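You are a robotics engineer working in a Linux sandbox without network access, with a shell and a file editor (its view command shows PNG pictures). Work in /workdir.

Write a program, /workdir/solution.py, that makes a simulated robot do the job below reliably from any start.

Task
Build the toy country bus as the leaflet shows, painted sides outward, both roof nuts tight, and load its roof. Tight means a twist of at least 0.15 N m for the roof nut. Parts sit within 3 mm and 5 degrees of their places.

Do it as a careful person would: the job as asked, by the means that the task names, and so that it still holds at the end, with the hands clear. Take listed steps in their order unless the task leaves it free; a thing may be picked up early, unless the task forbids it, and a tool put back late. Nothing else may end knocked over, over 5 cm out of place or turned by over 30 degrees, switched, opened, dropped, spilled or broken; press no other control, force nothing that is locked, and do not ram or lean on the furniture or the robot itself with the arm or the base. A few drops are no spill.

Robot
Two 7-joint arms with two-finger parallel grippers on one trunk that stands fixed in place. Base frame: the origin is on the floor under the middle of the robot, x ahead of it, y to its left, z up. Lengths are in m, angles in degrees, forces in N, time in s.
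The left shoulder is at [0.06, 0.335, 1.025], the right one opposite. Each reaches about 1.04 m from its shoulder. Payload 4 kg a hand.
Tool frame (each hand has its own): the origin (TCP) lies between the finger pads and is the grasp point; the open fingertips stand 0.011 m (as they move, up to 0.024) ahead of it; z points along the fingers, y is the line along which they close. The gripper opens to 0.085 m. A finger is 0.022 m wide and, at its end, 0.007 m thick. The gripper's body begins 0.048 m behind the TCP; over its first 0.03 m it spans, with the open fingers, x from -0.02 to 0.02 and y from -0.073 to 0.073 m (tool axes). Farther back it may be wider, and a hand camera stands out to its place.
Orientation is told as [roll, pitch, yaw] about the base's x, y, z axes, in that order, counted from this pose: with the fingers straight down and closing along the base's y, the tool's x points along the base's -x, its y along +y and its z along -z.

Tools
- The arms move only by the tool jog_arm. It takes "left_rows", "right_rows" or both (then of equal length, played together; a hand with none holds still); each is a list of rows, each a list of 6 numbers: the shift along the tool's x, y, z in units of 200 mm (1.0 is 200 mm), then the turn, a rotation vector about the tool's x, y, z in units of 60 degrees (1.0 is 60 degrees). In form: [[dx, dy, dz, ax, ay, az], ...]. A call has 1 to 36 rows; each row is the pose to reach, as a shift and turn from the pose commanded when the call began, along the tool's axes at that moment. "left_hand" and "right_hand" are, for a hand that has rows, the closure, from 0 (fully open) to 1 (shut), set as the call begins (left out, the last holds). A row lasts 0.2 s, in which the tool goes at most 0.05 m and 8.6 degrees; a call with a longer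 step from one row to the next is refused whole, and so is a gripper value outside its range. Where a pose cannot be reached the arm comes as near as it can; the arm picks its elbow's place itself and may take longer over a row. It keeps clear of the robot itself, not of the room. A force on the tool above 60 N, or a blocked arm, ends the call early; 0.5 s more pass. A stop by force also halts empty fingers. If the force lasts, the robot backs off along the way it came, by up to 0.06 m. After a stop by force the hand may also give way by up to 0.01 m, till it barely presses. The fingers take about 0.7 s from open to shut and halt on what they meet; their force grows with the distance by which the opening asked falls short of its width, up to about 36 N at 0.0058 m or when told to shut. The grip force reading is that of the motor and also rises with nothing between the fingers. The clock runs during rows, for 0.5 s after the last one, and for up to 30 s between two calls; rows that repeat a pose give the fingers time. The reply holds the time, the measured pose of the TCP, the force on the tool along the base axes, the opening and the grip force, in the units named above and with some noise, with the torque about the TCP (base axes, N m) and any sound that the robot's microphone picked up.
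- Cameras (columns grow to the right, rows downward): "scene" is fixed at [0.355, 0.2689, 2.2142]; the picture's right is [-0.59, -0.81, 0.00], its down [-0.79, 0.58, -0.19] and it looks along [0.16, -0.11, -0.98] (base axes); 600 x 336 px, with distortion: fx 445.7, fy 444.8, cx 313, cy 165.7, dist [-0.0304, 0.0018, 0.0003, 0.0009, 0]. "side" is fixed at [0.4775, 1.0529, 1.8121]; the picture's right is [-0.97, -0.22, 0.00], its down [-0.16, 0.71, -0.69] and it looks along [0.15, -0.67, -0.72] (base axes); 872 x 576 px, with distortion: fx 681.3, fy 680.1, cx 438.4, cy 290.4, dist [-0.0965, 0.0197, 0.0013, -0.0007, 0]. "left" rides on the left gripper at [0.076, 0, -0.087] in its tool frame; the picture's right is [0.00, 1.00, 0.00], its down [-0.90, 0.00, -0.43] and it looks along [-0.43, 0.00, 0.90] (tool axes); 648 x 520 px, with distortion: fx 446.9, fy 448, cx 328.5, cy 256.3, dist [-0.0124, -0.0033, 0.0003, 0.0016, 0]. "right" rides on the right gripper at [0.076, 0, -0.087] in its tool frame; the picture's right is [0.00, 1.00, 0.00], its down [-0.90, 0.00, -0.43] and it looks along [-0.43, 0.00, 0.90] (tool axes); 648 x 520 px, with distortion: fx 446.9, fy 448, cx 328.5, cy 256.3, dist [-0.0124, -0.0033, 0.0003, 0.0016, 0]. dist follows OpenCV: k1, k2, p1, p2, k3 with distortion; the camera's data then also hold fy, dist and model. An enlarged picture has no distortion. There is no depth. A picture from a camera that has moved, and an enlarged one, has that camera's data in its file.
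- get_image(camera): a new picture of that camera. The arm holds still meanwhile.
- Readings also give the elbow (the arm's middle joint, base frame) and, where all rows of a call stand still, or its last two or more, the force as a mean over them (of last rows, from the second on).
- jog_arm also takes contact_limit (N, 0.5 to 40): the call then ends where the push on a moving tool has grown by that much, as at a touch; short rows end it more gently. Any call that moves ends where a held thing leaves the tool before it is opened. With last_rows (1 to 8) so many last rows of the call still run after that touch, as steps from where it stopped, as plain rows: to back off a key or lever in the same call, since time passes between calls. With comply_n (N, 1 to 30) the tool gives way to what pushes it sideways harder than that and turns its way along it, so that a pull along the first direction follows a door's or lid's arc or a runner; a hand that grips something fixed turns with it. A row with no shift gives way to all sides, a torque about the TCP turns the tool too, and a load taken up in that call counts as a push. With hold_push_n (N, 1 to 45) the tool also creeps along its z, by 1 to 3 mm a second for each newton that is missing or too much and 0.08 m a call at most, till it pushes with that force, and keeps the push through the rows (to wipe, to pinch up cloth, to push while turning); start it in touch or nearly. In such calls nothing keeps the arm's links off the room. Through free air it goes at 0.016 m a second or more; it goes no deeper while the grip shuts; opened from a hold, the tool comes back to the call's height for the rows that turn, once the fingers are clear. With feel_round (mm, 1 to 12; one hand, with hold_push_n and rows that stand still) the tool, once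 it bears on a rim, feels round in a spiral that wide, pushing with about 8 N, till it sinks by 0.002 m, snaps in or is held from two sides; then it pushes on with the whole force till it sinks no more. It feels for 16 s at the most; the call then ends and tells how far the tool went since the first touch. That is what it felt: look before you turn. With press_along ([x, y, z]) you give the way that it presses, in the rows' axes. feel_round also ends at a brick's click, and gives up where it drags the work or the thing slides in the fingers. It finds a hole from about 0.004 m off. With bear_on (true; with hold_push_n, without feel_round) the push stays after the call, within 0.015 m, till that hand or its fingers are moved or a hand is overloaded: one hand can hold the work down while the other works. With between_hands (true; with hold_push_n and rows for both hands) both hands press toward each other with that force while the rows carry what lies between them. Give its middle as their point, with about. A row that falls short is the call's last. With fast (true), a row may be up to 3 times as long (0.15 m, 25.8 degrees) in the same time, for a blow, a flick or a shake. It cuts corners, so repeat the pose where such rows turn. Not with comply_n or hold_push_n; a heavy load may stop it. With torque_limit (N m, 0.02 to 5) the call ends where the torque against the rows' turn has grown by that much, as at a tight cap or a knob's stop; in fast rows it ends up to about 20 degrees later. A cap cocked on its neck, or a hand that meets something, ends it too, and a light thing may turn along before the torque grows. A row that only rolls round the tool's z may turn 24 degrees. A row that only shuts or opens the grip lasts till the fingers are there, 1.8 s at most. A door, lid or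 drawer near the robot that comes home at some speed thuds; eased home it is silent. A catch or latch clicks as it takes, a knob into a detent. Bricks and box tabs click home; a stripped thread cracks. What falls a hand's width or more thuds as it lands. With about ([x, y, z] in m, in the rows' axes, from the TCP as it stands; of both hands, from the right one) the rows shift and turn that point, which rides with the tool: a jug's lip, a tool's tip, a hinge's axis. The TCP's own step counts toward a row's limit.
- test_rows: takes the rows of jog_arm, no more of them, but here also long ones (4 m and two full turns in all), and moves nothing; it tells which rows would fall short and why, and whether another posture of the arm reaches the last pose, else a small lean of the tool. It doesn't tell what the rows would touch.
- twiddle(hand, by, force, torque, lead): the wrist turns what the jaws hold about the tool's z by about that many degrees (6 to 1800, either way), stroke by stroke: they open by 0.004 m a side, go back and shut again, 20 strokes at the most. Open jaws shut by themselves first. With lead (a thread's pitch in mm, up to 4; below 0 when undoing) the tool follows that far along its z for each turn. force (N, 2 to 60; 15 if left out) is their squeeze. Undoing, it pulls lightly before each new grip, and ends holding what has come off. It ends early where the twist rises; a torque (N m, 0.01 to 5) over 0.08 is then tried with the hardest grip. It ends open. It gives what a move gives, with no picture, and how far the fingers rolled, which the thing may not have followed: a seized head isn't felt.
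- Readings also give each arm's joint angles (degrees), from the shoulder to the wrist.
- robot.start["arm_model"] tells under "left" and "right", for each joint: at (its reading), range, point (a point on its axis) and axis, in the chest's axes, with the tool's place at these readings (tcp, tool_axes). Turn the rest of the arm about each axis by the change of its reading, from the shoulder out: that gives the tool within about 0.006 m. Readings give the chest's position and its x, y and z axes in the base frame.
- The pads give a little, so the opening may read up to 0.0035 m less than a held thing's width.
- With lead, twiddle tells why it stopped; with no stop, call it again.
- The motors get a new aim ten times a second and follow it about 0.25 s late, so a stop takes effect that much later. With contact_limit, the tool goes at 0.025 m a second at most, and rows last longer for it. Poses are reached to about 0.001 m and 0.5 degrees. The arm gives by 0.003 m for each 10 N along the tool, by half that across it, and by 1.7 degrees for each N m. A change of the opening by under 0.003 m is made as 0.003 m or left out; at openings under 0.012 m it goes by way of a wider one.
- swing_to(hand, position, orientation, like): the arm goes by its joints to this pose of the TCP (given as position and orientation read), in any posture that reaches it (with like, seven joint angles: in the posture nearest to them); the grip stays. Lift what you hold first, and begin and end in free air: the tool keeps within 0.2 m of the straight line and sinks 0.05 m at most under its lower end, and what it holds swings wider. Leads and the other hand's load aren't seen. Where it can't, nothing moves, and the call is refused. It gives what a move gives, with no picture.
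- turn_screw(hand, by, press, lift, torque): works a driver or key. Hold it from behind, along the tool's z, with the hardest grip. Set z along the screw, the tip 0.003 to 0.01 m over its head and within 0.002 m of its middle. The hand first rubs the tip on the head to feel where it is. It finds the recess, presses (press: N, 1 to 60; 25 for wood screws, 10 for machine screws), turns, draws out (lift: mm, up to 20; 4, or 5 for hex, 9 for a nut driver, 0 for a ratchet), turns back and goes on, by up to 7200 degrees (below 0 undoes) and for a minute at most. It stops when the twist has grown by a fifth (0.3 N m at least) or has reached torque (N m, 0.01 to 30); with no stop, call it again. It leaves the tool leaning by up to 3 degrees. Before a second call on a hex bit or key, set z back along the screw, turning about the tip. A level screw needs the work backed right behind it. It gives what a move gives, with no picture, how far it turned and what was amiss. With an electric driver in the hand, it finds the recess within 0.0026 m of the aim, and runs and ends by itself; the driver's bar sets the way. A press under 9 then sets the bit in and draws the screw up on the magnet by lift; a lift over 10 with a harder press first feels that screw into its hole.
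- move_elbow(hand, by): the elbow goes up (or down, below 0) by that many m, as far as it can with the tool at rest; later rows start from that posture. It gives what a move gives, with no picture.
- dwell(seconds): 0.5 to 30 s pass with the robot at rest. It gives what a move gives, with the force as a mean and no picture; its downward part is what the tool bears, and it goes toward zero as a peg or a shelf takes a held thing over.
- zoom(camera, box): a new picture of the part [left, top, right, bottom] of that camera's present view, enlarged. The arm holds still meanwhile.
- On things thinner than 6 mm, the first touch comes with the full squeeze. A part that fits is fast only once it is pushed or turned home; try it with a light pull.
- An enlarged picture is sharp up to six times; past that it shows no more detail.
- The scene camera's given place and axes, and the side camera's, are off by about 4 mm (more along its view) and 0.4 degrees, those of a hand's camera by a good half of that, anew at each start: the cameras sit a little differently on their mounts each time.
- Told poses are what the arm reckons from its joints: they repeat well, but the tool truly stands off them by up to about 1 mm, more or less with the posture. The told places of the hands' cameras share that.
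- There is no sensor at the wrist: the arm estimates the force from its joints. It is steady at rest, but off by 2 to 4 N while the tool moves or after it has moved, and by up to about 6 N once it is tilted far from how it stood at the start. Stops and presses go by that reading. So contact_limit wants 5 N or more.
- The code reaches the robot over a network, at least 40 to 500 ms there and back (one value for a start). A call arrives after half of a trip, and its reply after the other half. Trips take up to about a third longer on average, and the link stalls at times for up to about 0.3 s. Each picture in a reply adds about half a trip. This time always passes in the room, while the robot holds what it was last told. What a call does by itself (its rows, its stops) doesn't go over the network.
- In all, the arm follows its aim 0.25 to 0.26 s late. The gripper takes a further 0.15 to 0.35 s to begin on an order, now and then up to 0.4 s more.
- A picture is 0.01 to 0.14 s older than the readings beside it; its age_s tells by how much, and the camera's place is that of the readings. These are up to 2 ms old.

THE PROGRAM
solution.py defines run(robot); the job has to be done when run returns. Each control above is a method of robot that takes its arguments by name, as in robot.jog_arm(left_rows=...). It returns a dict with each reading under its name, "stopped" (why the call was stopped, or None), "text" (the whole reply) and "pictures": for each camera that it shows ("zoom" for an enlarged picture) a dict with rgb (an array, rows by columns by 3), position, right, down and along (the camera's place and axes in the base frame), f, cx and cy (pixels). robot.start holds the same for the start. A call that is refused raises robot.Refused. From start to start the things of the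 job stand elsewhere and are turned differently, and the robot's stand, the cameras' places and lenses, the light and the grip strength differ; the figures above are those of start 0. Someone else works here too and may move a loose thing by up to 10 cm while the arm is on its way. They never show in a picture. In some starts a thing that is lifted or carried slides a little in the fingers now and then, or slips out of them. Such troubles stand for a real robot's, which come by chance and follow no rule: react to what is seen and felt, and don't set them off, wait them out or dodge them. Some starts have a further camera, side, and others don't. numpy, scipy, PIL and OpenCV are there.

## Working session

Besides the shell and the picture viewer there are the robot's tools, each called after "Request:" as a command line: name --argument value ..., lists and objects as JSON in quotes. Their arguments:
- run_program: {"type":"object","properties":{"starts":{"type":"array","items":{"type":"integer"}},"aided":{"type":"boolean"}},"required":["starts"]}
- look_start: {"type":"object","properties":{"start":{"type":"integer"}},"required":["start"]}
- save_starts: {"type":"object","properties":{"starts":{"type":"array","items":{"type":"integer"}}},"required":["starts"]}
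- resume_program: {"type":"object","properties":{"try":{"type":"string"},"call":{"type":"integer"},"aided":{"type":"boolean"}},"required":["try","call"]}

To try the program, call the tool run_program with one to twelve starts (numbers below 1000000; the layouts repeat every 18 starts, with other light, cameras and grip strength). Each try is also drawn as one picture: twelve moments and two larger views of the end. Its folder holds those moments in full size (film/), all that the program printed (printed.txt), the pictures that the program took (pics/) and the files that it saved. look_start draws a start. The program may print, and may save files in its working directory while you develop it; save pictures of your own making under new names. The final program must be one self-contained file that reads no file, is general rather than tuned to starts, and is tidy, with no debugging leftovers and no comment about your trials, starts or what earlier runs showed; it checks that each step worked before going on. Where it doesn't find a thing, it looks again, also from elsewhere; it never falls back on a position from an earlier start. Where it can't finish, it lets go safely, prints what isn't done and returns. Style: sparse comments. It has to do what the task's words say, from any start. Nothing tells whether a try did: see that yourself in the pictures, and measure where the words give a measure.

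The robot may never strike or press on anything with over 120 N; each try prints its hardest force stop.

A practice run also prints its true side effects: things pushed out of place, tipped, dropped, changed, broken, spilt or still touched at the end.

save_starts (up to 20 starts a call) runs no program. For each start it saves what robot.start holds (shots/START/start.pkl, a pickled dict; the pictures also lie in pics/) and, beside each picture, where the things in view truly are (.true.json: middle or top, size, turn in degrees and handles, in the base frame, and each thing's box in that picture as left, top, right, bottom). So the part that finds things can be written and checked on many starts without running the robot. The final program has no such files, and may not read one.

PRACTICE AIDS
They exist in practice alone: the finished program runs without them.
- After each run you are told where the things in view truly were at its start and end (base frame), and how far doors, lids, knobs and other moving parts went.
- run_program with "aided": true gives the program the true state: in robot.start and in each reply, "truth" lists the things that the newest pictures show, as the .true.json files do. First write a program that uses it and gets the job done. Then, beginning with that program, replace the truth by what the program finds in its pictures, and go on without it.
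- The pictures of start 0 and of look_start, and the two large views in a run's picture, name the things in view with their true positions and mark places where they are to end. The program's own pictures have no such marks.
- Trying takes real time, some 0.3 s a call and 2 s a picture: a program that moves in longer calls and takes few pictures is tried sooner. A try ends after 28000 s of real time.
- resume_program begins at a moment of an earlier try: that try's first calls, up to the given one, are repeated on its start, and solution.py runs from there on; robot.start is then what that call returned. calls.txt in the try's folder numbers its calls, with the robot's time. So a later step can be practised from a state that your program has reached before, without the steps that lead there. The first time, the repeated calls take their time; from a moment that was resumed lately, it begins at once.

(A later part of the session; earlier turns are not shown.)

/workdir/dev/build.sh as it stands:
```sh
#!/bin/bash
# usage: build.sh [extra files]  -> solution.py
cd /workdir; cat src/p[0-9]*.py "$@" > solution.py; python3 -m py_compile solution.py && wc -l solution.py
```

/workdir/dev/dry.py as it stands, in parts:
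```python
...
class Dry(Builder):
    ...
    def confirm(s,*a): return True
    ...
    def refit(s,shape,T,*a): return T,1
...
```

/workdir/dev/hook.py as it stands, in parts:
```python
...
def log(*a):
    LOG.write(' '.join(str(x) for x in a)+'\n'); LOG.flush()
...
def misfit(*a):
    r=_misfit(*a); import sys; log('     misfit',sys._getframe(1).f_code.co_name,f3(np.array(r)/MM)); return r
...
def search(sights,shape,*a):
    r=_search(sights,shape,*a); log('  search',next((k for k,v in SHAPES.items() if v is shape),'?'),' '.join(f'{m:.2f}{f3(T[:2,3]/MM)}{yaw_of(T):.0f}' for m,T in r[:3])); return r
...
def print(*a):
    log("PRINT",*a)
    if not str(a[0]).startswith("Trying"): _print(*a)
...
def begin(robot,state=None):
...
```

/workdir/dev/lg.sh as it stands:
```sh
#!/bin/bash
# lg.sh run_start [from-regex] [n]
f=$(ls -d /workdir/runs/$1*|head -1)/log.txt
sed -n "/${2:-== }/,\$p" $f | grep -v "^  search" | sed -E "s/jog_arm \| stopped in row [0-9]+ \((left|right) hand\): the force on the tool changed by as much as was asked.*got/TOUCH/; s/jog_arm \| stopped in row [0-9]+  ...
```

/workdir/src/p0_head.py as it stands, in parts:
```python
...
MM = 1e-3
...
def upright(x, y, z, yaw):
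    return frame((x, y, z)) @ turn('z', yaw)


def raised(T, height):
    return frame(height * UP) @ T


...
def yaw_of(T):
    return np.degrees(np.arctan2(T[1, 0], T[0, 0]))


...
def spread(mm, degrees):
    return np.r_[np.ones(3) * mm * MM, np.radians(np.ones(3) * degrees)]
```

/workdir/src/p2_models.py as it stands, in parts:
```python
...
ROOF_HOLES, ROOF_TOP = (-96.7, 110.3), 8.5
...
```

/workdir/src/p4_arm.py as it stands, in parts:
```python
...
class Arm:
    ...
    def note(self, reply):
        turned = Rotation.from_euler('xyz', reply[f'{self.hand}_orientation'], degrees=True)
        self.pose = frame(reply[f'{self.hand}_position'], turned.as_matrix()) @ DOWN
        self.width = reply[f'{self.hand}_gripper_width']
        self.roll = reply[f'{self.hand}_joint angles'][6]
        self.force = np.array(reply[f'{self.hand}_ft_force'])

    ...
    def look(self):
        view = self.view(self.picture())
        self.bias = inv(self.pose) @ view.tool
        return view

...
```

View /workdir/v/s1.jpg

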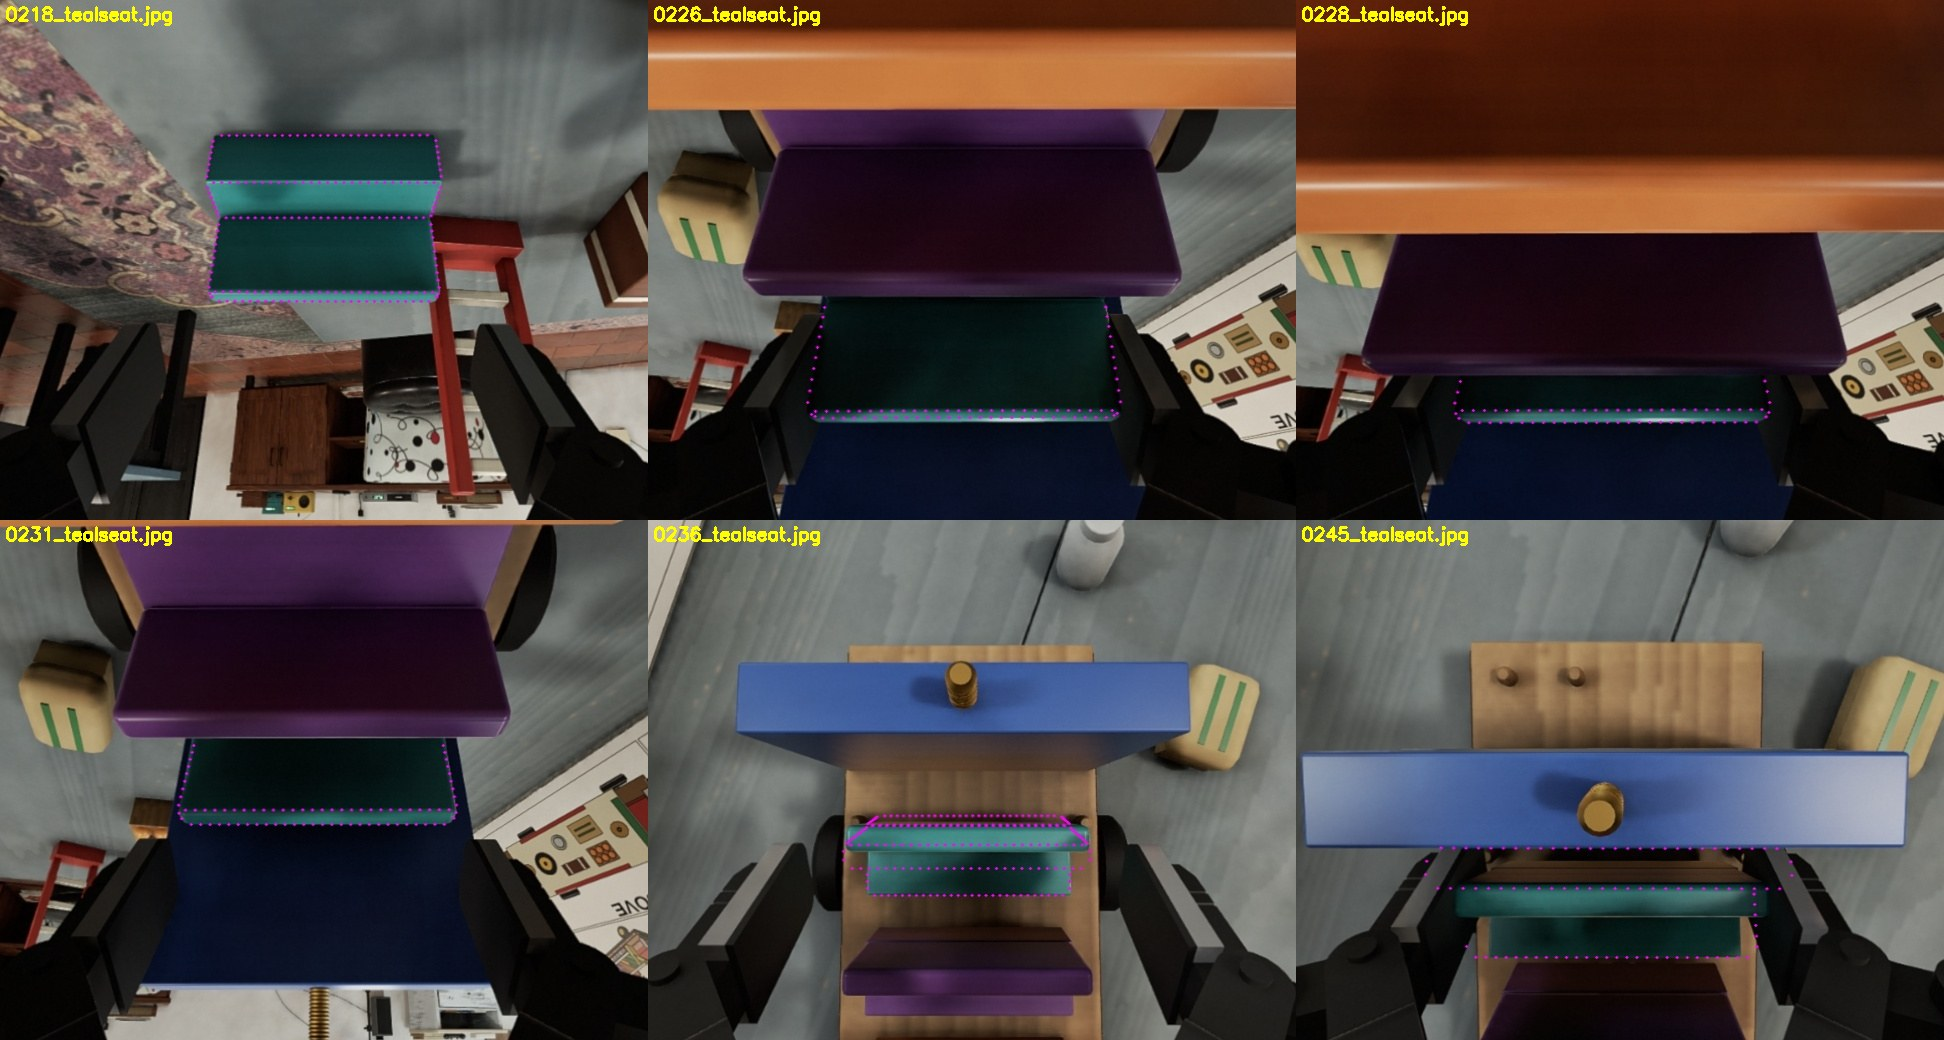

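View /workdir/v/s.jpg

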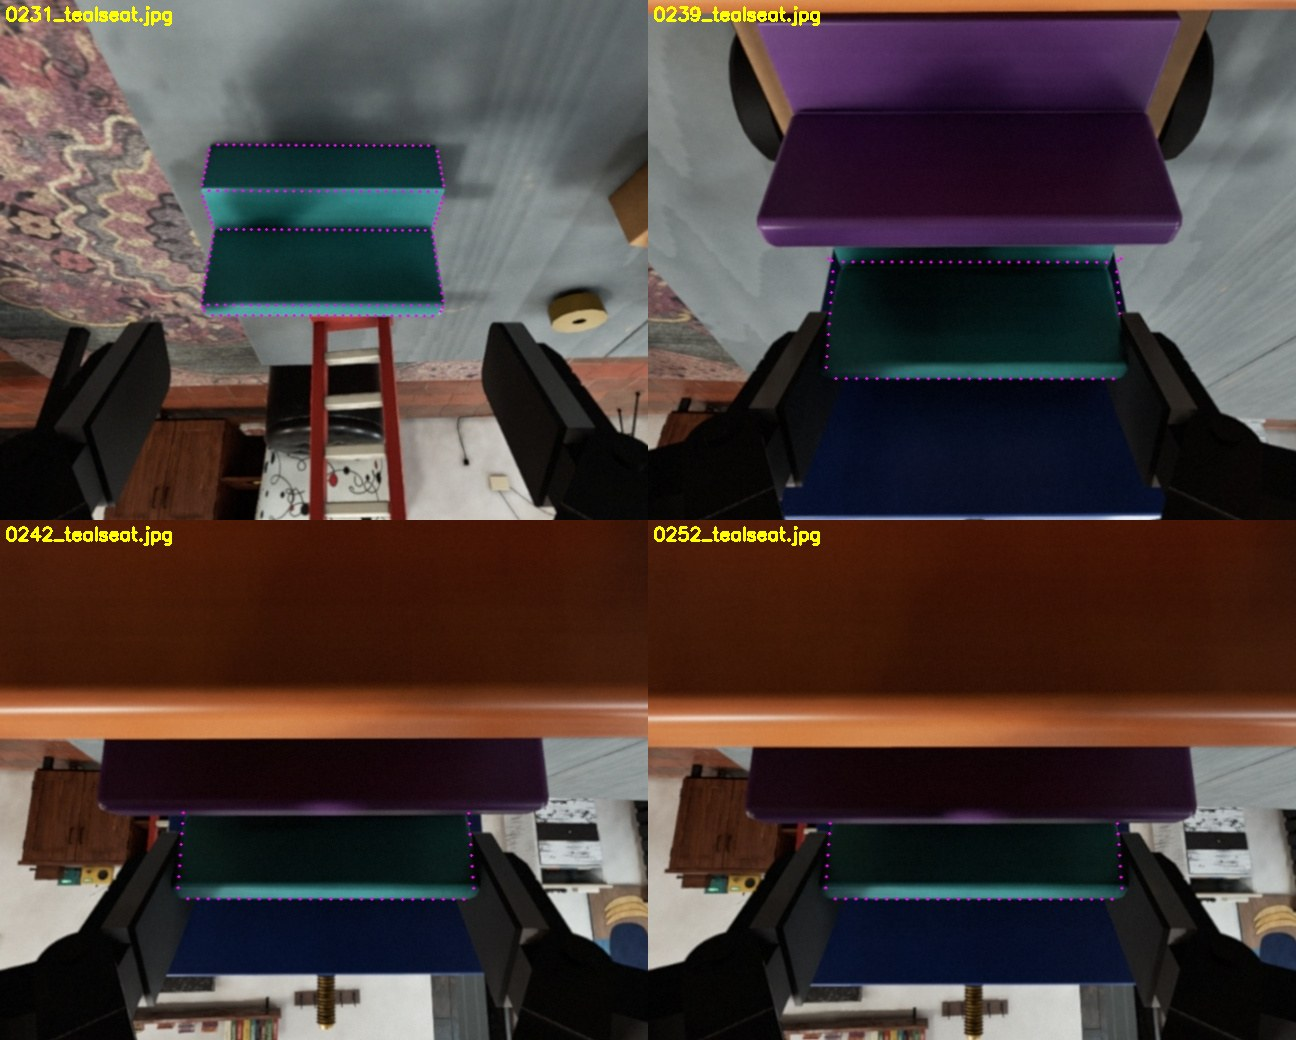

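```bash
cd /workdir && cat > dev/held.py <<'E'
import re,sys,glob
for run in sorted(sum([glob.glob(f'/workdir/runs/{a}*') for a in sys.argv[1:]],[])):
    out=[]
    for l in open(run+'/log.txt'):
        m=re.search(r' take (.*) m-?\d',l)
        if m and 'misfit' not in l: out.append([m.group(1).split()[0][:5]])
        m=re.search(r'held q(\S+) \((\S+) (\S+) (\S+)\)',l)
        if m and len(out[-1])<4: out[-1].append(m.group(4))
        if 'left the tool' in l and 'PRINT' not in l: out[-1].append('OUT')
    print(run[14:],'|'.join(' '.join(o) for o in out if len(o)>1))
E
python3 dev/held.py 013 014; for s in 4 8 31; do dev/lg.sh 014_start$s "== .* board" 60 | sed '/== .* roof/,$d' | grep "misfit insert\|TOUCH\|misfit check" | tr '\n' ' '; echo; done; ls runs/014_start0/film | head -30 | tr '\n' ' '; ls runs/014_start0/pics | tail -22 | tr '\n' ' '
```

```text
013_start0 bonne 0.3 0.0 0.1|grill -1.1 -0.2 0.3|tailb -1.2 -0.3|winds 0.4 0.0 0.0|green -0.5 -0.1 0.4|orang 1.3 0.4|purpl 0.2 0.1|teal -0.1 0.2|board 0.8|board -0.1|sack -2.6|board OUT
013_start13 bonne 0.2 0.1|grill -1.1 0.1 -0.1|tailb -1.1 -0.3 -0.2|winds -0.9 0.2 0.1|green -1.9 -0.7|orang 0.3 -1.2 -0.3|purpl -0.6 1.0 0.6|teal -1.0 -0.2|board 0.1
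013_start2 bonne -0.7 -0.0|grill -0.5 -0.2 0.6|tailb -0.9 -1.1|winds -0.6 0.0 0.0|green -0.7 0.0|orang 0.6 0.2 0.4|purpl 0.5 0.3 -0.1|teal -1.4 0.0|board -3.5|board -1.8|sack 1.4|board OUT
013_start7 bonne OUT|bonne 0.2 0.1|grill -0.8 0.5 0.9|tailb -1.1 -0.1|winds -0.9 0.3 -0.2|green 0.3 -0.9|orang -0.2 0.5|purpl 0.3 0.1|teal -0.1 -0.1 0.0|board 0.6|board 0.1|sack -0.6|board OUT
014_start0 bonne -0.3 -0.0 0.0|grill -1.1 0.2 0.0|tailb -6.9 -0.0 0.1|winds -0.8 -0.1 -0.1|board 0.2|board -0.1|green -1.2 -0.1|orang 0.3 0.5|purpl -3.4 -0.5 -0.1|teal -1.3 -0.0 0.3|sack -0.2|board -1.2 -1.0 -0.3|board OUT
014_start31 bonne -0.2 0.2|grill -1.4 0.1 -0.0|tailb -0.8 -0.3|winds -0.9 1.4 0.1|board -0.2|board -0.2|green -1.3 -0.8|orang 0.6 -0.7|purpl -0.3 -0.0|teal -1.7 -0.6|teal 13.9 0.0 -17.7|sack -0.4|churn -0.4|board 0.8 0.2 0.1|board 0.6 0.4 0.2|roof 0.8 -0.0|nut -0.1 0.6
014_start4 bonne -0.4 0.0|grill 0.4 0.4 0.0|tailb -1.1 -0.3|winds -0.5 -0.1 0.5|board -0.2|board -0.3|green -1.3 -0.6 -0.1|orang 1.4 0.3|purpl 0.3 0.1|teal 0.8 0.3 -2.6|sack -0.3|board 0.1 -0.4 0.3|board -0.4 -0.5 -0.2|roof -2.1 -0.1 0.5|nut 0.2 0.6
014_start8 bonne -2.8 -0.0|grill -0.7 -0.0 0.2|tailb -1.9 -0.0|winds -1.0 0.0 0.9|board -0.7|board 0.4|green -2.0 -0.3 -0.1|orang -0.2 0.0 0.1|purpl -1.4 -0.6|teal -0.0 0.1 0.0|teal -1.4 0.3|sack -1.5|board 0.6 -0.1 0.0|board -0.2 0.6 -0.1|roof -0.5 -0.3|nut -0.1 0.0
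 #287 TOUCH [[-1.1, 2.0, 3.3]]  misfit insert (9.5 1.0)  #292 TOUCH [[-0.9, -1.0, 3.9]]  misfit insert (6.9 0.6)  misfit check (0.6 0.6)  misfit insert (4.4 0.5)  misfit check (0.3 0.7) 
 #369 TOUCH [[0.9, -1.3, 3.4]]  misfit insert (7.0 1.8)  misfit check (2.4 0.4)  misfit insert (5.6 1.1)  misfit check (1.8 1.0) 
 misfit insert (7.2 0.6)  misfit check (1.4 0.3)  #341 TOUCH [[0.6, 0.9, 1.6]]  misfit insert (7.1 0.5)  misfit check (0.9 0.4) 
00_0s.png 01_24s.png 02_68s.png 03_91s.png 04_117s.png 05_149s.png 06_176s.png 07_220s.png 08_272s.png 09_341s.png 10_423s.png 11_518s.png 351_left.json 351_left.png 353_left.json 353_left.png 355_left.json 355_left.png 357_left.json 357_left.png 359_left.json 359_left.png 362_right.json 362_right.png 365_right.json 365_right.png 367_right.json 367_right.png 369_right.json 369_right.png 371_right.json 371_right.png 374_left.json 374_left.png 
```

```bash
cd /workdir && for s in 8 31; do dev/lg.sh 014_start$s "== .* nut lined" 40 | grep "misfit\|twiddle\|TOUCH" | tr '\n' ' '; echo; done; dev/lg.sh 013_start7 "take bonnet" 14 | grep -v misfit; sed -n '34,38p' runs/013_start7/calls.txt
cat > dev/e10.py <<'E'
def txt(rep,h='right'): log('      t',rep['t'],' / '.join(l for l in rep['text'].split('\n') if l.startswith((h+'_pos',h+'_ori',h+'_mom',h+'_mean',h+'_gripper_w')) or not l.startswith(('chest','left','right','t:')))[:900])
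def run(robot):
    b=begin(robot,'/workdir/runs/014_start4/state_362.pkl'); arm=b.arms[1]; thing=arm.held; base=b.roof
    place=upright(ROOF_HOLES[0]*MM,0,ROOF_TOP*MM,0)
    def see():
        v=arm.look(); b.confirm(base,v)
        T,q=b.refit(thing.shape,raised(base.pose@place,2*MM),v,np.r_[.3*MM,.3*MM,3*MM,np.radians([.1,.1,10])],spread(.3,.1),[thing]); misfit(thing.shape,T,base.pose@place)
        log('bus yaw',yaw_of(base.pose))
    for by,tq in ((1800,0.25),(1800,0.25),(120,0.25),(120,0.4)):
        rep=b.robot.twiddle(hand=arm.hand,by=by,force=15,torque=tq,lead=1.0); txt(rep); arm.note(rep); arm.aim=arm.pose; see()
E
dev/build.sh dev/hook.py dev/e10.py
```

```text
 #433 TOUCH [[0.8, -0.7, 2.4]]  misfit screw_on (6.0 0.7)  #435 twiddle | fingers rolled: 360.0 / strokes: 4 [[0.7, 0.3, 0.9]]  misfit screw_on (5.8 0.8)  #437 twiddle | fingers rolled: 360.0 / strokes: 4 [[0.9, 0.5, 0.0]]  misfit screw_on (4.6 0.7)  #439 twiddle | fingers rolled: 360.0 / strokes: 4 [[0.3, 0.9, 0.1]]  misfit screw_on (3.2 0.6) 
 #383 TOUCH [[1.8, 0.0, 0.8]]  misfit screw_on (6.9 0.7)  #385 twiddle | fingers rolled: 360.0 / strokes: 4 [[1.3, -0.3, -0.7]]  misfit screw_on (6.1 0.8)  #387 twiddle | fingers rolled: 360.0 / strokes: 4 [[0.0, 0.1, -0.1]]  misfit screw_on (4.9 0.4)  #389 twiddle | fingers rolled: 360.0 / strokes: 4 [[-0.1, 0.5, -0.9]]  misfit screw_on (2.8 1.0) 
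 #28 t82 take bonnet m3.9 left w56 o68 at (0.0 -0.0 30.5) yaw 191>177 lean (2.0 -9.8) ease 191 38 from (612.9 217.3) to (775.4 183.6)
 #31 fit bonnet q0.98 (-1.2 0.3 1.3)(0.0 0.0 -0.2)
 #35 gripped 56.0 (0.1 0.0 -0.1)(0.0 -0.1 0.0)
 #36 jog_arm | stopped in row 2 (left hand): the held thing left the tool; the commanded pose is now the measured one [[-1.1, -0.6, 0.7]]
PRINT Trying again: the left arm was stopped: stopped in row 2 (left hand): the held thing left the tool; the commanded pose is now the measured one.
 #37 REFIND bonnet
 refound (636.9 219.7 741.5) (0.0 0.0 1.0) -96
 #45 t111 take bonnet m3.9 left w56 o68 at (0.0 0.0 30.5) yaw 174>177 lean (-1.1 -9.9) ease 187 37 from (636.9 219.7) to (775.4 183.6)
 #47 fit bonnet q0.98 (-0.8 -0.2 -0.5)(0.0 0.0 0.1)
 #51 gripped 56.0 (0.5 0.0 -0.1)(0.0 0.0 0.0)
 #55 fit bonnet held q0.94 (0.3 -0.0 0.2)(-0.0 -0.6 0.1)
 #55 fit chassis q0.88 (-0.2 0.9 0.8)(-0.0 -0.2 0.1)
34 90.5 s jog_arm
35 92.2 s jog_arm
36 93.6 s jog_arm
37 94.9 s jog_arm
38 95.7 s jog_arm
1516 solution.py
```

Request:
resume_program --try "014_start4" --call 362

```text
start 4: the program ran to its end; ended at 806 s after 8 calls; force stops 0; side effects: none; picture: runs/015_start4/film.png
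truly, at the start (base frame, m): bus chassis middle [0.731, 0.081, 0.769], turned -88.0 degrees; radiator grille middle [0.643, 0.557, 0.761], turned -103.0 degrees; bus bonnet middle [0.595, 0.199, 0.76], turned -92.0 degrees; windscreen frame middle [0.594, 0.445, 0.792], turned -107.0 degrees; bus tailboard middle [0.602, 0.391, 0.792], turned -85.0 degrees; green bus seat middle [0.581, -0.082, 0.765], turned -67.0 degrees; orange bus seat middle [0.614, -0.218, 0.765], turned -110.0 degrees; purple bus seat middle [0.582, -0.137, 0.765], turned -89.0 degrees; teal bus seat middle [0.576, -0.296, 0.765], turned -97.0 degrees; bus side board middle [0.575, 0.06, 0.751], turned -90.0 degrees; bus side board middle [0.613, 0.06, 0.751], turned -84.0 degrees; bus roof middle [0.809, 0.429, 0.751], turned -103.0 degrees; roof crest middle [0.599, 0.261, 0.751], turned -93.0 degrees; bus ladder middle [0.587, -0.358, 0.792], turned -124.0 degrees; toy coffee sack middle [0.68, -0.135, 0.755], turned -99.0 degrees; toy orange load middle [0.715, -0.209, 0.754], turned -95.0 degrees
truly, at the end (base frame, m): bus chassis middle [0.618, -0.025, 0.769], turned -90.0 degrees; radiator grille middle [0.619, 0.139, 0.811], turned -91.0 degrees; bus bonnet middle [0.619, 0.098, 0.81], turned -92.0 degrees; windscreen frame middle [0.618, 0.058, 0.842], turned -91.0 degrees; bus tailboard middle [0.618, -0.147, 0.842], turned -90.0 degrees; green bus seat middle [0.619, 0.021, 0.815], turned -90.0 degrees; orange bus seat middle [0.618, -0.021, 0.815], turned -90.0 degrees; purple bus seat middle [0.619, -0.063, 0.815], turned -90.0 degrees; teal bus seat middle [0.618, -0.104, 0.815], turned -90.0 degrees; bus side board middle [0.663, -0.044, 0.801], turned 90.0 degrees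; bus side board middle [0.574, -0.043, 0.801], turned -90.0 degrees; bus roof middle [0.619, -0.037, 0.89], turned -90.0 degrees; roof crest middle [0.599, 0.261, 0.751], turned -93.0 degrees; bus ladder middle [0.587, -0.358, 0.792], turned -124.0 degrees; toy coffee sack middle [0.615, -0.268, 0.755], turned -98.0 degrees; toy orange load middle [0.715, -0.209, 0.754], turned -95.0 degrees
```

```bash
cd /workdir && cut -c1-520 runs/015_start4/log.txt; cat runs/015_start4/printed.txt | head
```

```text
   #363 twiddle | fingers rolled: 760.0 / strokes: 5 [[1.2, -1.6, -0.5]]
      t 709.5 right_position: [0.6196, 0.0598, 0.9171] / right_orientation: [0.0, -0.3, 49.7] / right_mean force: [1.1, -1.5, -0.59] / right_moment: [0.09, 0.23, 0.22] / right_gripper_width: 0.0371 / fingers rolled: 760.0 / strokes: 5
   #364 fit roof q0.91 (0.6 -0.0 0.3)(-0.1 -0.1 -0.3)
   #364 fit nut q0.95 (0.3 -0.1 2.6)(0.0 0.0 -0.3)
     misfit see (4.6 0.4)
bus yaw -89.89672208587906
   #365 twiddle | fingers rolled: 720.0 / strokes: 5 [[0.3, -0.5, -0.9]]
      t 770.0 right_position: [0.6183, 0.06, 0.9154] / right_orientation: [-0.3, 0.3, 49.5] / right_mean force: [0.47, -0.4, -0.81] / right_moment: [0.18, -0.08, 0.22] / right_gripper_width: 0.0371 / fingers rolled: 720.0 / strokes: 5
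   #366 fit roof q0.92 (-0.5 0.2 0.2)(-0.1 -0.0 0.2)
   #366 fit nut q0.96 (0.4 -0.3 0.7)(0.0 0.0 -2.9)
     misfit see (2.7 0.8)
bus yaw -89.68105266310663
   #367 twiddle | fingers rolled: 120.0 / strokes: 2 [[1.3, -1.2, -0.2]]
      t 787.6 right_position: [0.6178, 0.0595, 0.9155] / right_orientation: [-0.2, 0.2, 49.5] / right_mean force: [1.38, -1.21, -0.3] / right_moment: [0.14, 0.15, 0.06] / right_gripper_width: 0.0368 / fingers rolled: 120.0 / strokes: 2
   #368 fit roof q0.91 (-0.0 -0.3 0.1)(-0.0 -0.1 -0.0)
   #368 fit nut q0.96 (0.3 -0.2 0.6)(0.0 0.0 -2.8)
     misfit see (2.6 0.6)
bus yaw -89.68663706371919
   #369 twiddle | fingers rolled: 120.0 / strokes: 2 [[0.2, -1.0, 0.6]]
      t 805.1 right_position: [0.6178, 0.0591, 0.9159] / right_orientation: [0.0, 0.3, 49.3] / right_mean force: [0.47, -1.01, 0.55] / right_moment: [0.22, 0.2, 0.19] / right_gripper_width: 0.0387 / fingers rolled: 120.0 / strokes: 2
   #370 fit roof q0.92 (0.0 -0.3 0.1)(-0.1 -0.0 -0.1)
   #370 fit nut q0.95 (0.2 0.1 0.4)(0.0 0.0 -2.0)
     misfit see (2.4 0.4)
bus yaw -89.78258182451799
```

```bash
cd /workdir && cat > dev/e10.py <<'E'
def txt(rep,h='right'): log('      t',rep['t'],' / '.join(l.replace(h+'_','') for l in rep['text'].split('\n') if l.startswith((h+'_pos',h+'_ori',h+'_mom',h+'_gripper_w')) or not l.startswith(('chest','left','right','t:')))[:900], '|',rep['stopped'])
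def run(robot):
    b=begin(robot,'/workdir/runs/014_start4/state_362.pkl'); arm=b.arms[1]; thing=arm.held; base=b.roof; arm.held=None
    place=upright(ROOF_HOLES[0]*MM,0,ROOF_TOP*MM,0)
    def see():
        v=arm.look(); b.confirm(base,v)
        T,q=b.refit(thing.shape,raised(base.pose@place,2*MM),v,np.r_[.3*MM,.3*MM,3*MM,np.radians([.1,.1,10])],spread(.3,.1),[thing]); misfit(thing.shape,T,base.pose@place)
        log('bus yaw',yaw_of(base.pose))
    def roll(deg,step,lead=0,**k):
        n=int(np.ceil(abs(deg)/step)); rows=[[0,0,lead*deg*(i+1)/n/360/200,0,0,deg*(i+1)/n/60] for i in range(n)]
        rep=b.robot.jog_arm(right_rows=rows,**k); txt(rep); arm.note(rep); arm.aim=arm.pose; return rep
    def jaw(c): rep=b.robot.jog_arm(right_rows=[[0]*6],right_hand=c); arm.note(rep); txt(rep)
    log('roll',arm.roll)
    jaw(0.6); roll(-165,24); 
    for k in range(4):
        jaw(0.75); roll(170,24,1.0,torque_limit=0.15); jaw(0.6); roll(-170,24)
    see()
    for k in range(5):
        rep=b.robot.twiddle(hand=arm.hand,by=1800,force=15,torque=0.25,lead=1.0); txt(rep); arm.note(rep); arm.aim=arm.pose; see()
        if rep['stopped'] or 'twist' in rep['text'] or 'torque' in rep['text']: break
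    log('roll',arm.roll)
    rep=b.robot.twiddle(hand=arm.hand,by=90,force=15,torque=0.25,lead=1.0); txt(rep); arm.note(rep); arm.aim=arm.pose; see()
    jaw(1)
    for k in range(6):
        roll(2,2); txt(b.robot.dwell(seconds=0.5))
    jaw(0.6); see()
E
dev/build.sh dev/hook.py dev/e10.py
```

```text
1532 solution.py
```

Request:
resume_program --try "014_start4" --call 362

```text
start 4: the program ran to its end; ended at 886 s after 42 calls; force stops 0; side effects: none; picture: runs/016_start4/film.png
truly, at the start (base frame, m): bus chassis middle [0.731, 0.081, 0.769], turned -88.0 degrees; radiator grille middle [0.643, 0.557, 0.761], turned -103.0 degrees; bus bonnet middle [0.595, 0.199, 0.76], turned -92.0 degrees; windscreen frame middle [0.594, 0.445, 0.792], turned -107.0 degrees; bus tailboard middle [0.602, 0.391, 0.792], turned -85.0 degrees; green bus seat middle [0.581, -0.082, 0.765], turned -67.0 degrees; orange bus seat middle [0.614, -0.218, 0.765], turned -110.0 degrees; purple bus seat middle [0.582, -0.137, 0.765], turned -89.0 degrees; teal bus seat middle [0.576, -0.296, 0.765], turned -97.0 degrees; bus side board middle [0.575, 0.06, 0.751], turned -90.0 degrees; bus side board middle [0.613, 0.06, 0.751], turned -84.0 degrees; bus roof middle [0.809, 0.429, 0.751], turned -103.0 degrees; roof crest middle [0.599, 0.261, 0.751], turned -93.0 degrees; bus ladder middle [0.587, -0.358, 0.792], turned -124.0 degrees; toy coffee sack middle [0.68, -0.135, 0.755], turned -99.0 degrees; toy orange load middle [0.715, -0.209, 0.754], turned -95.0 degrees
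truly, at the end (base frame, m): bus chassis middle [0.618, -0.025, 0.769], turned -90.0 degrees; radiator grille middle [0.619, 0.139, 0.811], turned -91.0 degrees; bus bonnet middle [0.619, 0.098, 0.81], turned -92.0 degrees; windscreen frame middle [0.618, 0.058, 0.842], turned -91.0 degrees; bus tailboard middle [0.618, -0.147, 0.842], turned -90.0 degrees; green bus seat middle [0.619, 0.021, 0.815], turned -90.0 degrees; bus side board middle [0.663, -0.044, 0.801], turned 90.0 degrees; bus roof middle [0.617, -0.036, 0.889], turned -90.0 degrees; roof crest middle [0.599, 0.261, 0.751], turned -93.0 degrees; bus ladder middle [0.587, -0.358, 0.792], turned -124.0 degrees; toy coffee sack middle [0.615, -0.268, 0.755], turned -98.0 degrees; toy orange load middle [0.715, -0.209, 0.754], turned -95.0 degrees; toy suitcase middle [0.697, -0.312, 0.757], turned -84.0 degrees; toy milk churn middle [0.788, -0.16, 0.761], turned -103.0 degrees; toy spare tyre middle [0.782, -0.225, 0.747], turned -102.0 degrees; roof nut middle [0.874, -0.308, 0.746], turned -119.0 degrees
```

```bash
cd /workdir && grep -v "#.* fit roof\|#.*dwell\|#.*twiddle" runs/016_start4/log.txt | sed 's/^ *//; s/position: //; s/orientation: //' | cut -c1-420 | sed -n '1,6p;16,80p'
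```

```text
roll -117.8
t 649.5 [0.6185, 0.0593, 0.919] / [0.3, -0.2, 90.5] / moment: [-0.07, 0.12, 0.36] / gripper_width: 0.0344 | None
t 653.4 [0.6179, 0.0598, 0.918] / [-0.4, 0.0, -104.5] / moment: [0.01, 0.13, 0.09] / gripper_width: 0.0344 | None
t 655.8 [0.6181, 0.0599, 0.9192] / [-0.3, 0.1, -104.6] / moment: [0.0, 0.13, 0.11] / gripper_width: 0.0256 | None
#366 jog_arm | stopped in row 2 (right hand): the torque grew by the amount asked; the commanded pose is now the measured one [[2.3, -1.0, -0.4]]
t 657.2 [0.6178, 0.0598, 0.9191] / [-0.3, 0.1, -118.6] / moment: [-0.02, 0.08, 0.28] / gripper_width: 0.0256 / stopped in row 2 (right hand): the torque grew by the amount asked; the commanded pose is now the measured one | stopped in row 2 (right hand): the torque grew by the amount asked; the commanded pose is now the measured one
#374 jog_arm | stopped in row 3 (right hand): the torque grew by the amount asked; the commanded pose is now the measured one [[-0.1, -0.4, 0.5]]
t 674.4 [0.6178, 0.0601, 0.9188] / [0.4, -0.1, 19.7] / moment: [0.11, -0.04, 0.19] / gripper_width: 0.024 / stopped in row 3 (right hand): the torque grew by the amount asked; the commanded pose is now the measured one | stopped in row 3 (right hand): the torque grew by the amount asked; the commanded pose is now the measured one
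t 676.0 [0.6179, 0.0602, 0.9188] / [0.4, -0.1, 19.7] / moment: [0.07, -0.02, 0.21] / gripper_width: 0.0344 | None
#376 jog_arm | right hand out of reach, approached as far as the arm can: row 2 (row 2: joint 7 at its end (1 is at the shoulder); short by 0.001 m and 13.0 degrees) [[0.7, -1.6, -0.5]]
t 678.8 [0.617, 0.0599, 0.9185] / [0.5, -0.3, 49.1] / moment: [0.25, 0.05, 0.14] / gripper_width: 0.0344 | None
t 680.3 [0.6171, 0.0598, 0.9188] / [0.5, -0.3, 49.1] / moment: [0.21, 0.07, 0.13] / gripper_width: 0.0256 | None
#378 jog_arm | stopped in row 6 (right hand): the torque grew by the amount asked; the commanded pose is now the measured one [[1.2, -0.2, -0.3]]
t 683.5 [0.6172, 0.0599, 0.9186] / [0.4, 0.3, -60.0] / moment: [-0.17, 0.21, 0.1] / gripper_width: 0.0256 / stopped in row 6 (right hand): the torque grew by the amount asked; the commanded pose is now the measured one | stopped in row 6 (right hand): the torque grew by the amount asked; the commanded pose is now the measured one
t 685.0 [0.6172, 0.06, 0.9187] / [0.4, 0.3, -60.0] / moment: [-0.13, 0.21, 0.11] / gripper_width: 0.0339 | None
#380 jog_arm | right hand out of reach, approached as far as the arm can: row 6 (row 6: joint 7 at its end (1 is at the shoulder); short by 0.001 m and 18.0 degrees) [[-0.3, -1.1, 0.3]]
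t 688.1 [0.6165, 0.0599, 0.9175] / [0.2, -0.8, 50.0] / moment: [0.16, -0.03, 0.25] / gripper_width: 0.0339 | None
#381 fit nut q0.94 (0.5 -0.2 4.6)(-0.0 0.0 3.8)
misfit see (6.6 0.9)
bus yaw -89.5843028031869
t 755.0 [0.6177, 0.0589, 0.9155] / [-1.0, 0.1, 99.0] / moment: [0.3, 0.22, 0.14] / gripper_width: 0.0371 / fingers rolled: 1030.0 / strokes: 6 | None
#383 fit nut q0.98 (0.6 0.1 1.4)(0.0 0.0 5.4)
misfit see (3.4 1.1)
bus yaw -89.60415738697908
t 815.7 [0.6178, 0.0591, 0.915] / [0.0, -0.1, 59.3] / moment: [0.17, 0.23, -0.06] / gripper_width: 0.0371 / fingers rolled: 760.0 / strokes: 5 | None
#385 fit nut q0.95 (0.1 0.1 0.5)(-0.0 -0.0 -3.1)
misfit see (2.5 0.5)
bus yaw -89.70624034313083
t 852.9 [0.6179, 0.0603, 0.9155] / [0.3, 0.1, -149.2] / moment: [0.16, 0.22, 0.15] / gripper_width: 0.0365 / fingers rolled: 202.0 / strokes: 4 / stopped: the twist at the wrist rose to the torque asked for | the twist at the wrist rose to the torque asked for
#387 fit nut q0.90 (0.1 0.0 -1.9)(-0.0 0.0 -4.9)
misfit see (0.1 0.6)
bus yaw -89.48274063168567
roll -5.2
t 866.2 [0.6177, 0.0603, 0.9156] / [0.3, 0.1, -152.9] / moment: [0.06, 0.03, 0.03] / gripper_width: 0.0365 / fingers rolled: 2.0 / strokes: 2 / stopped: the twist at the wrist rose to the torque asked for | the twist at the wrist rose to the torque asked for
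#389 fit nut q0.91 (0.2 0.1 -1.7)(-0.0 0.0 -2.7)
misfit see (0.3 0.5)
bus yaw -89.86910953112968
t 868.6 [0.6177, 0.0603, 0.9156] / [0.3, 0.1, -152.9] / moment: [0.08, 0.01, 0.05] / gripper_width: 0.024 | None
t 869.7 [0.6177, 0.0602, 0.9156] / [0.3, 0.1, -154.3] / moment: [0.16, 0.08, 0.39] / gripper_width: 0.0243 | None
t 871.1 [0.6177, 0.0602, 0.9156] / [0.3, 0.1, -154.6] / moment: [0.0, 0.03, 0.25] / gripper_width: 0.0243 | None
t 872.2 [0.6177, 0.0602, 0.9156] / [0.3, 0.1, -156.1] / moment: [0.14, 0.01, 0.52] / gripper_width: 0.0243 | None
t 873.6 [0.6177, 0.0602, 0.9156] / [0.3, 0.1, -156.5] / moment: [0.03, -0.03, 0.34] / gripper_width: 0.0243 | None
t 874.8 [0.6177, 0.0602, 0.9156] / [0.2, 0.1, -158.6] / moment: [0.07, 0.07, 0.41] / gripper_width: 0.0248 | None
t 876.2 [0.6177, 0.0602, 0.9156] / [0.2, 0.1, -158.8] / moment: [0.17, 0.12, 0.22] / gripper_width: 0.0248 | None
t 877.3 [0.6177, 0.0602, 0.9155] / [0.2, 0.1, -160.4] / moment: [0.0, 0.12, 0.39] / gripper_width: 0.0248 | None
t 878.7 [0.6177, 0.0602, 0.9155] / [0.2, 0.1, -160.6] / moment: [0.06, 0.17, 0.26] / gripper_width: 0.0248 | None
t 879.8 [0.6177, 0.0602, 0.9155] / [0.2, 0.1, -162.4] / moment: [0.09, 0.08, 0.34] / gripper_width: 0.0253 | None
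t 881.3 [0.6177, 0.0602, 0.9155] / [0.2, 0.1, -162.6] / moment: [0.01, 0.02, 0.23] / gripper_width: 0.0253 | None
t 882.4 [0.6177, 0.0602, 0.9155] / [0.2, 0.1, -164.3] / moment: [0.2, 0.12, 0.34] / gripper_width: 0.0253 | None
t 883.8 [0.6177, 0.0602, 0.9155] / [0.2, 0.1, -164.6] / moment: [0.3, 0.13, 0.18] / gripper_width: 0.0253 | None
t 885.3 [0.6176, 0.0603, 0.9155] / [0.2, 0.1, -165.1] / moment: [0.2, 0.1, 0.07] / gripper_width: 0.0344 | None
#404 fit nut q0.94 (0.2 0.3 -1.6)(-0.0 0.0 -4.0)
misfit see (0.4 0.8)
bus yaw -90.08451433219604
```

```bash
cd /workdir && python3 - <<'E'
import cv2,glob,numpy as np
fs=sorted(glob.glob('runs/014_start0/pics/3[5]*_left.png'))[:3]+sorted(glob.glob('runs/013_start2/pics/*_left.png'))[-3:]
ims=[cv2.resize(cv2.imread(f),(486,390)) for f in fs]; print(fs)
cv2.imwrite('v/s.jpg',np.vstack([np.hstack(ims[:3]),np.hstack(ims[3:])]),[1,90])
E
```

```text
['runs/014_start0/pics/351_left.png', 'runs/014_start0/pics/353_left.png', 'runs/014_start0/pics/355_left.png', 'runs/013_start2/pics/343_left.png', 'runs/013_start2/pics/345_left.png', 'runs/013_start2/pics/347_left.png']
```

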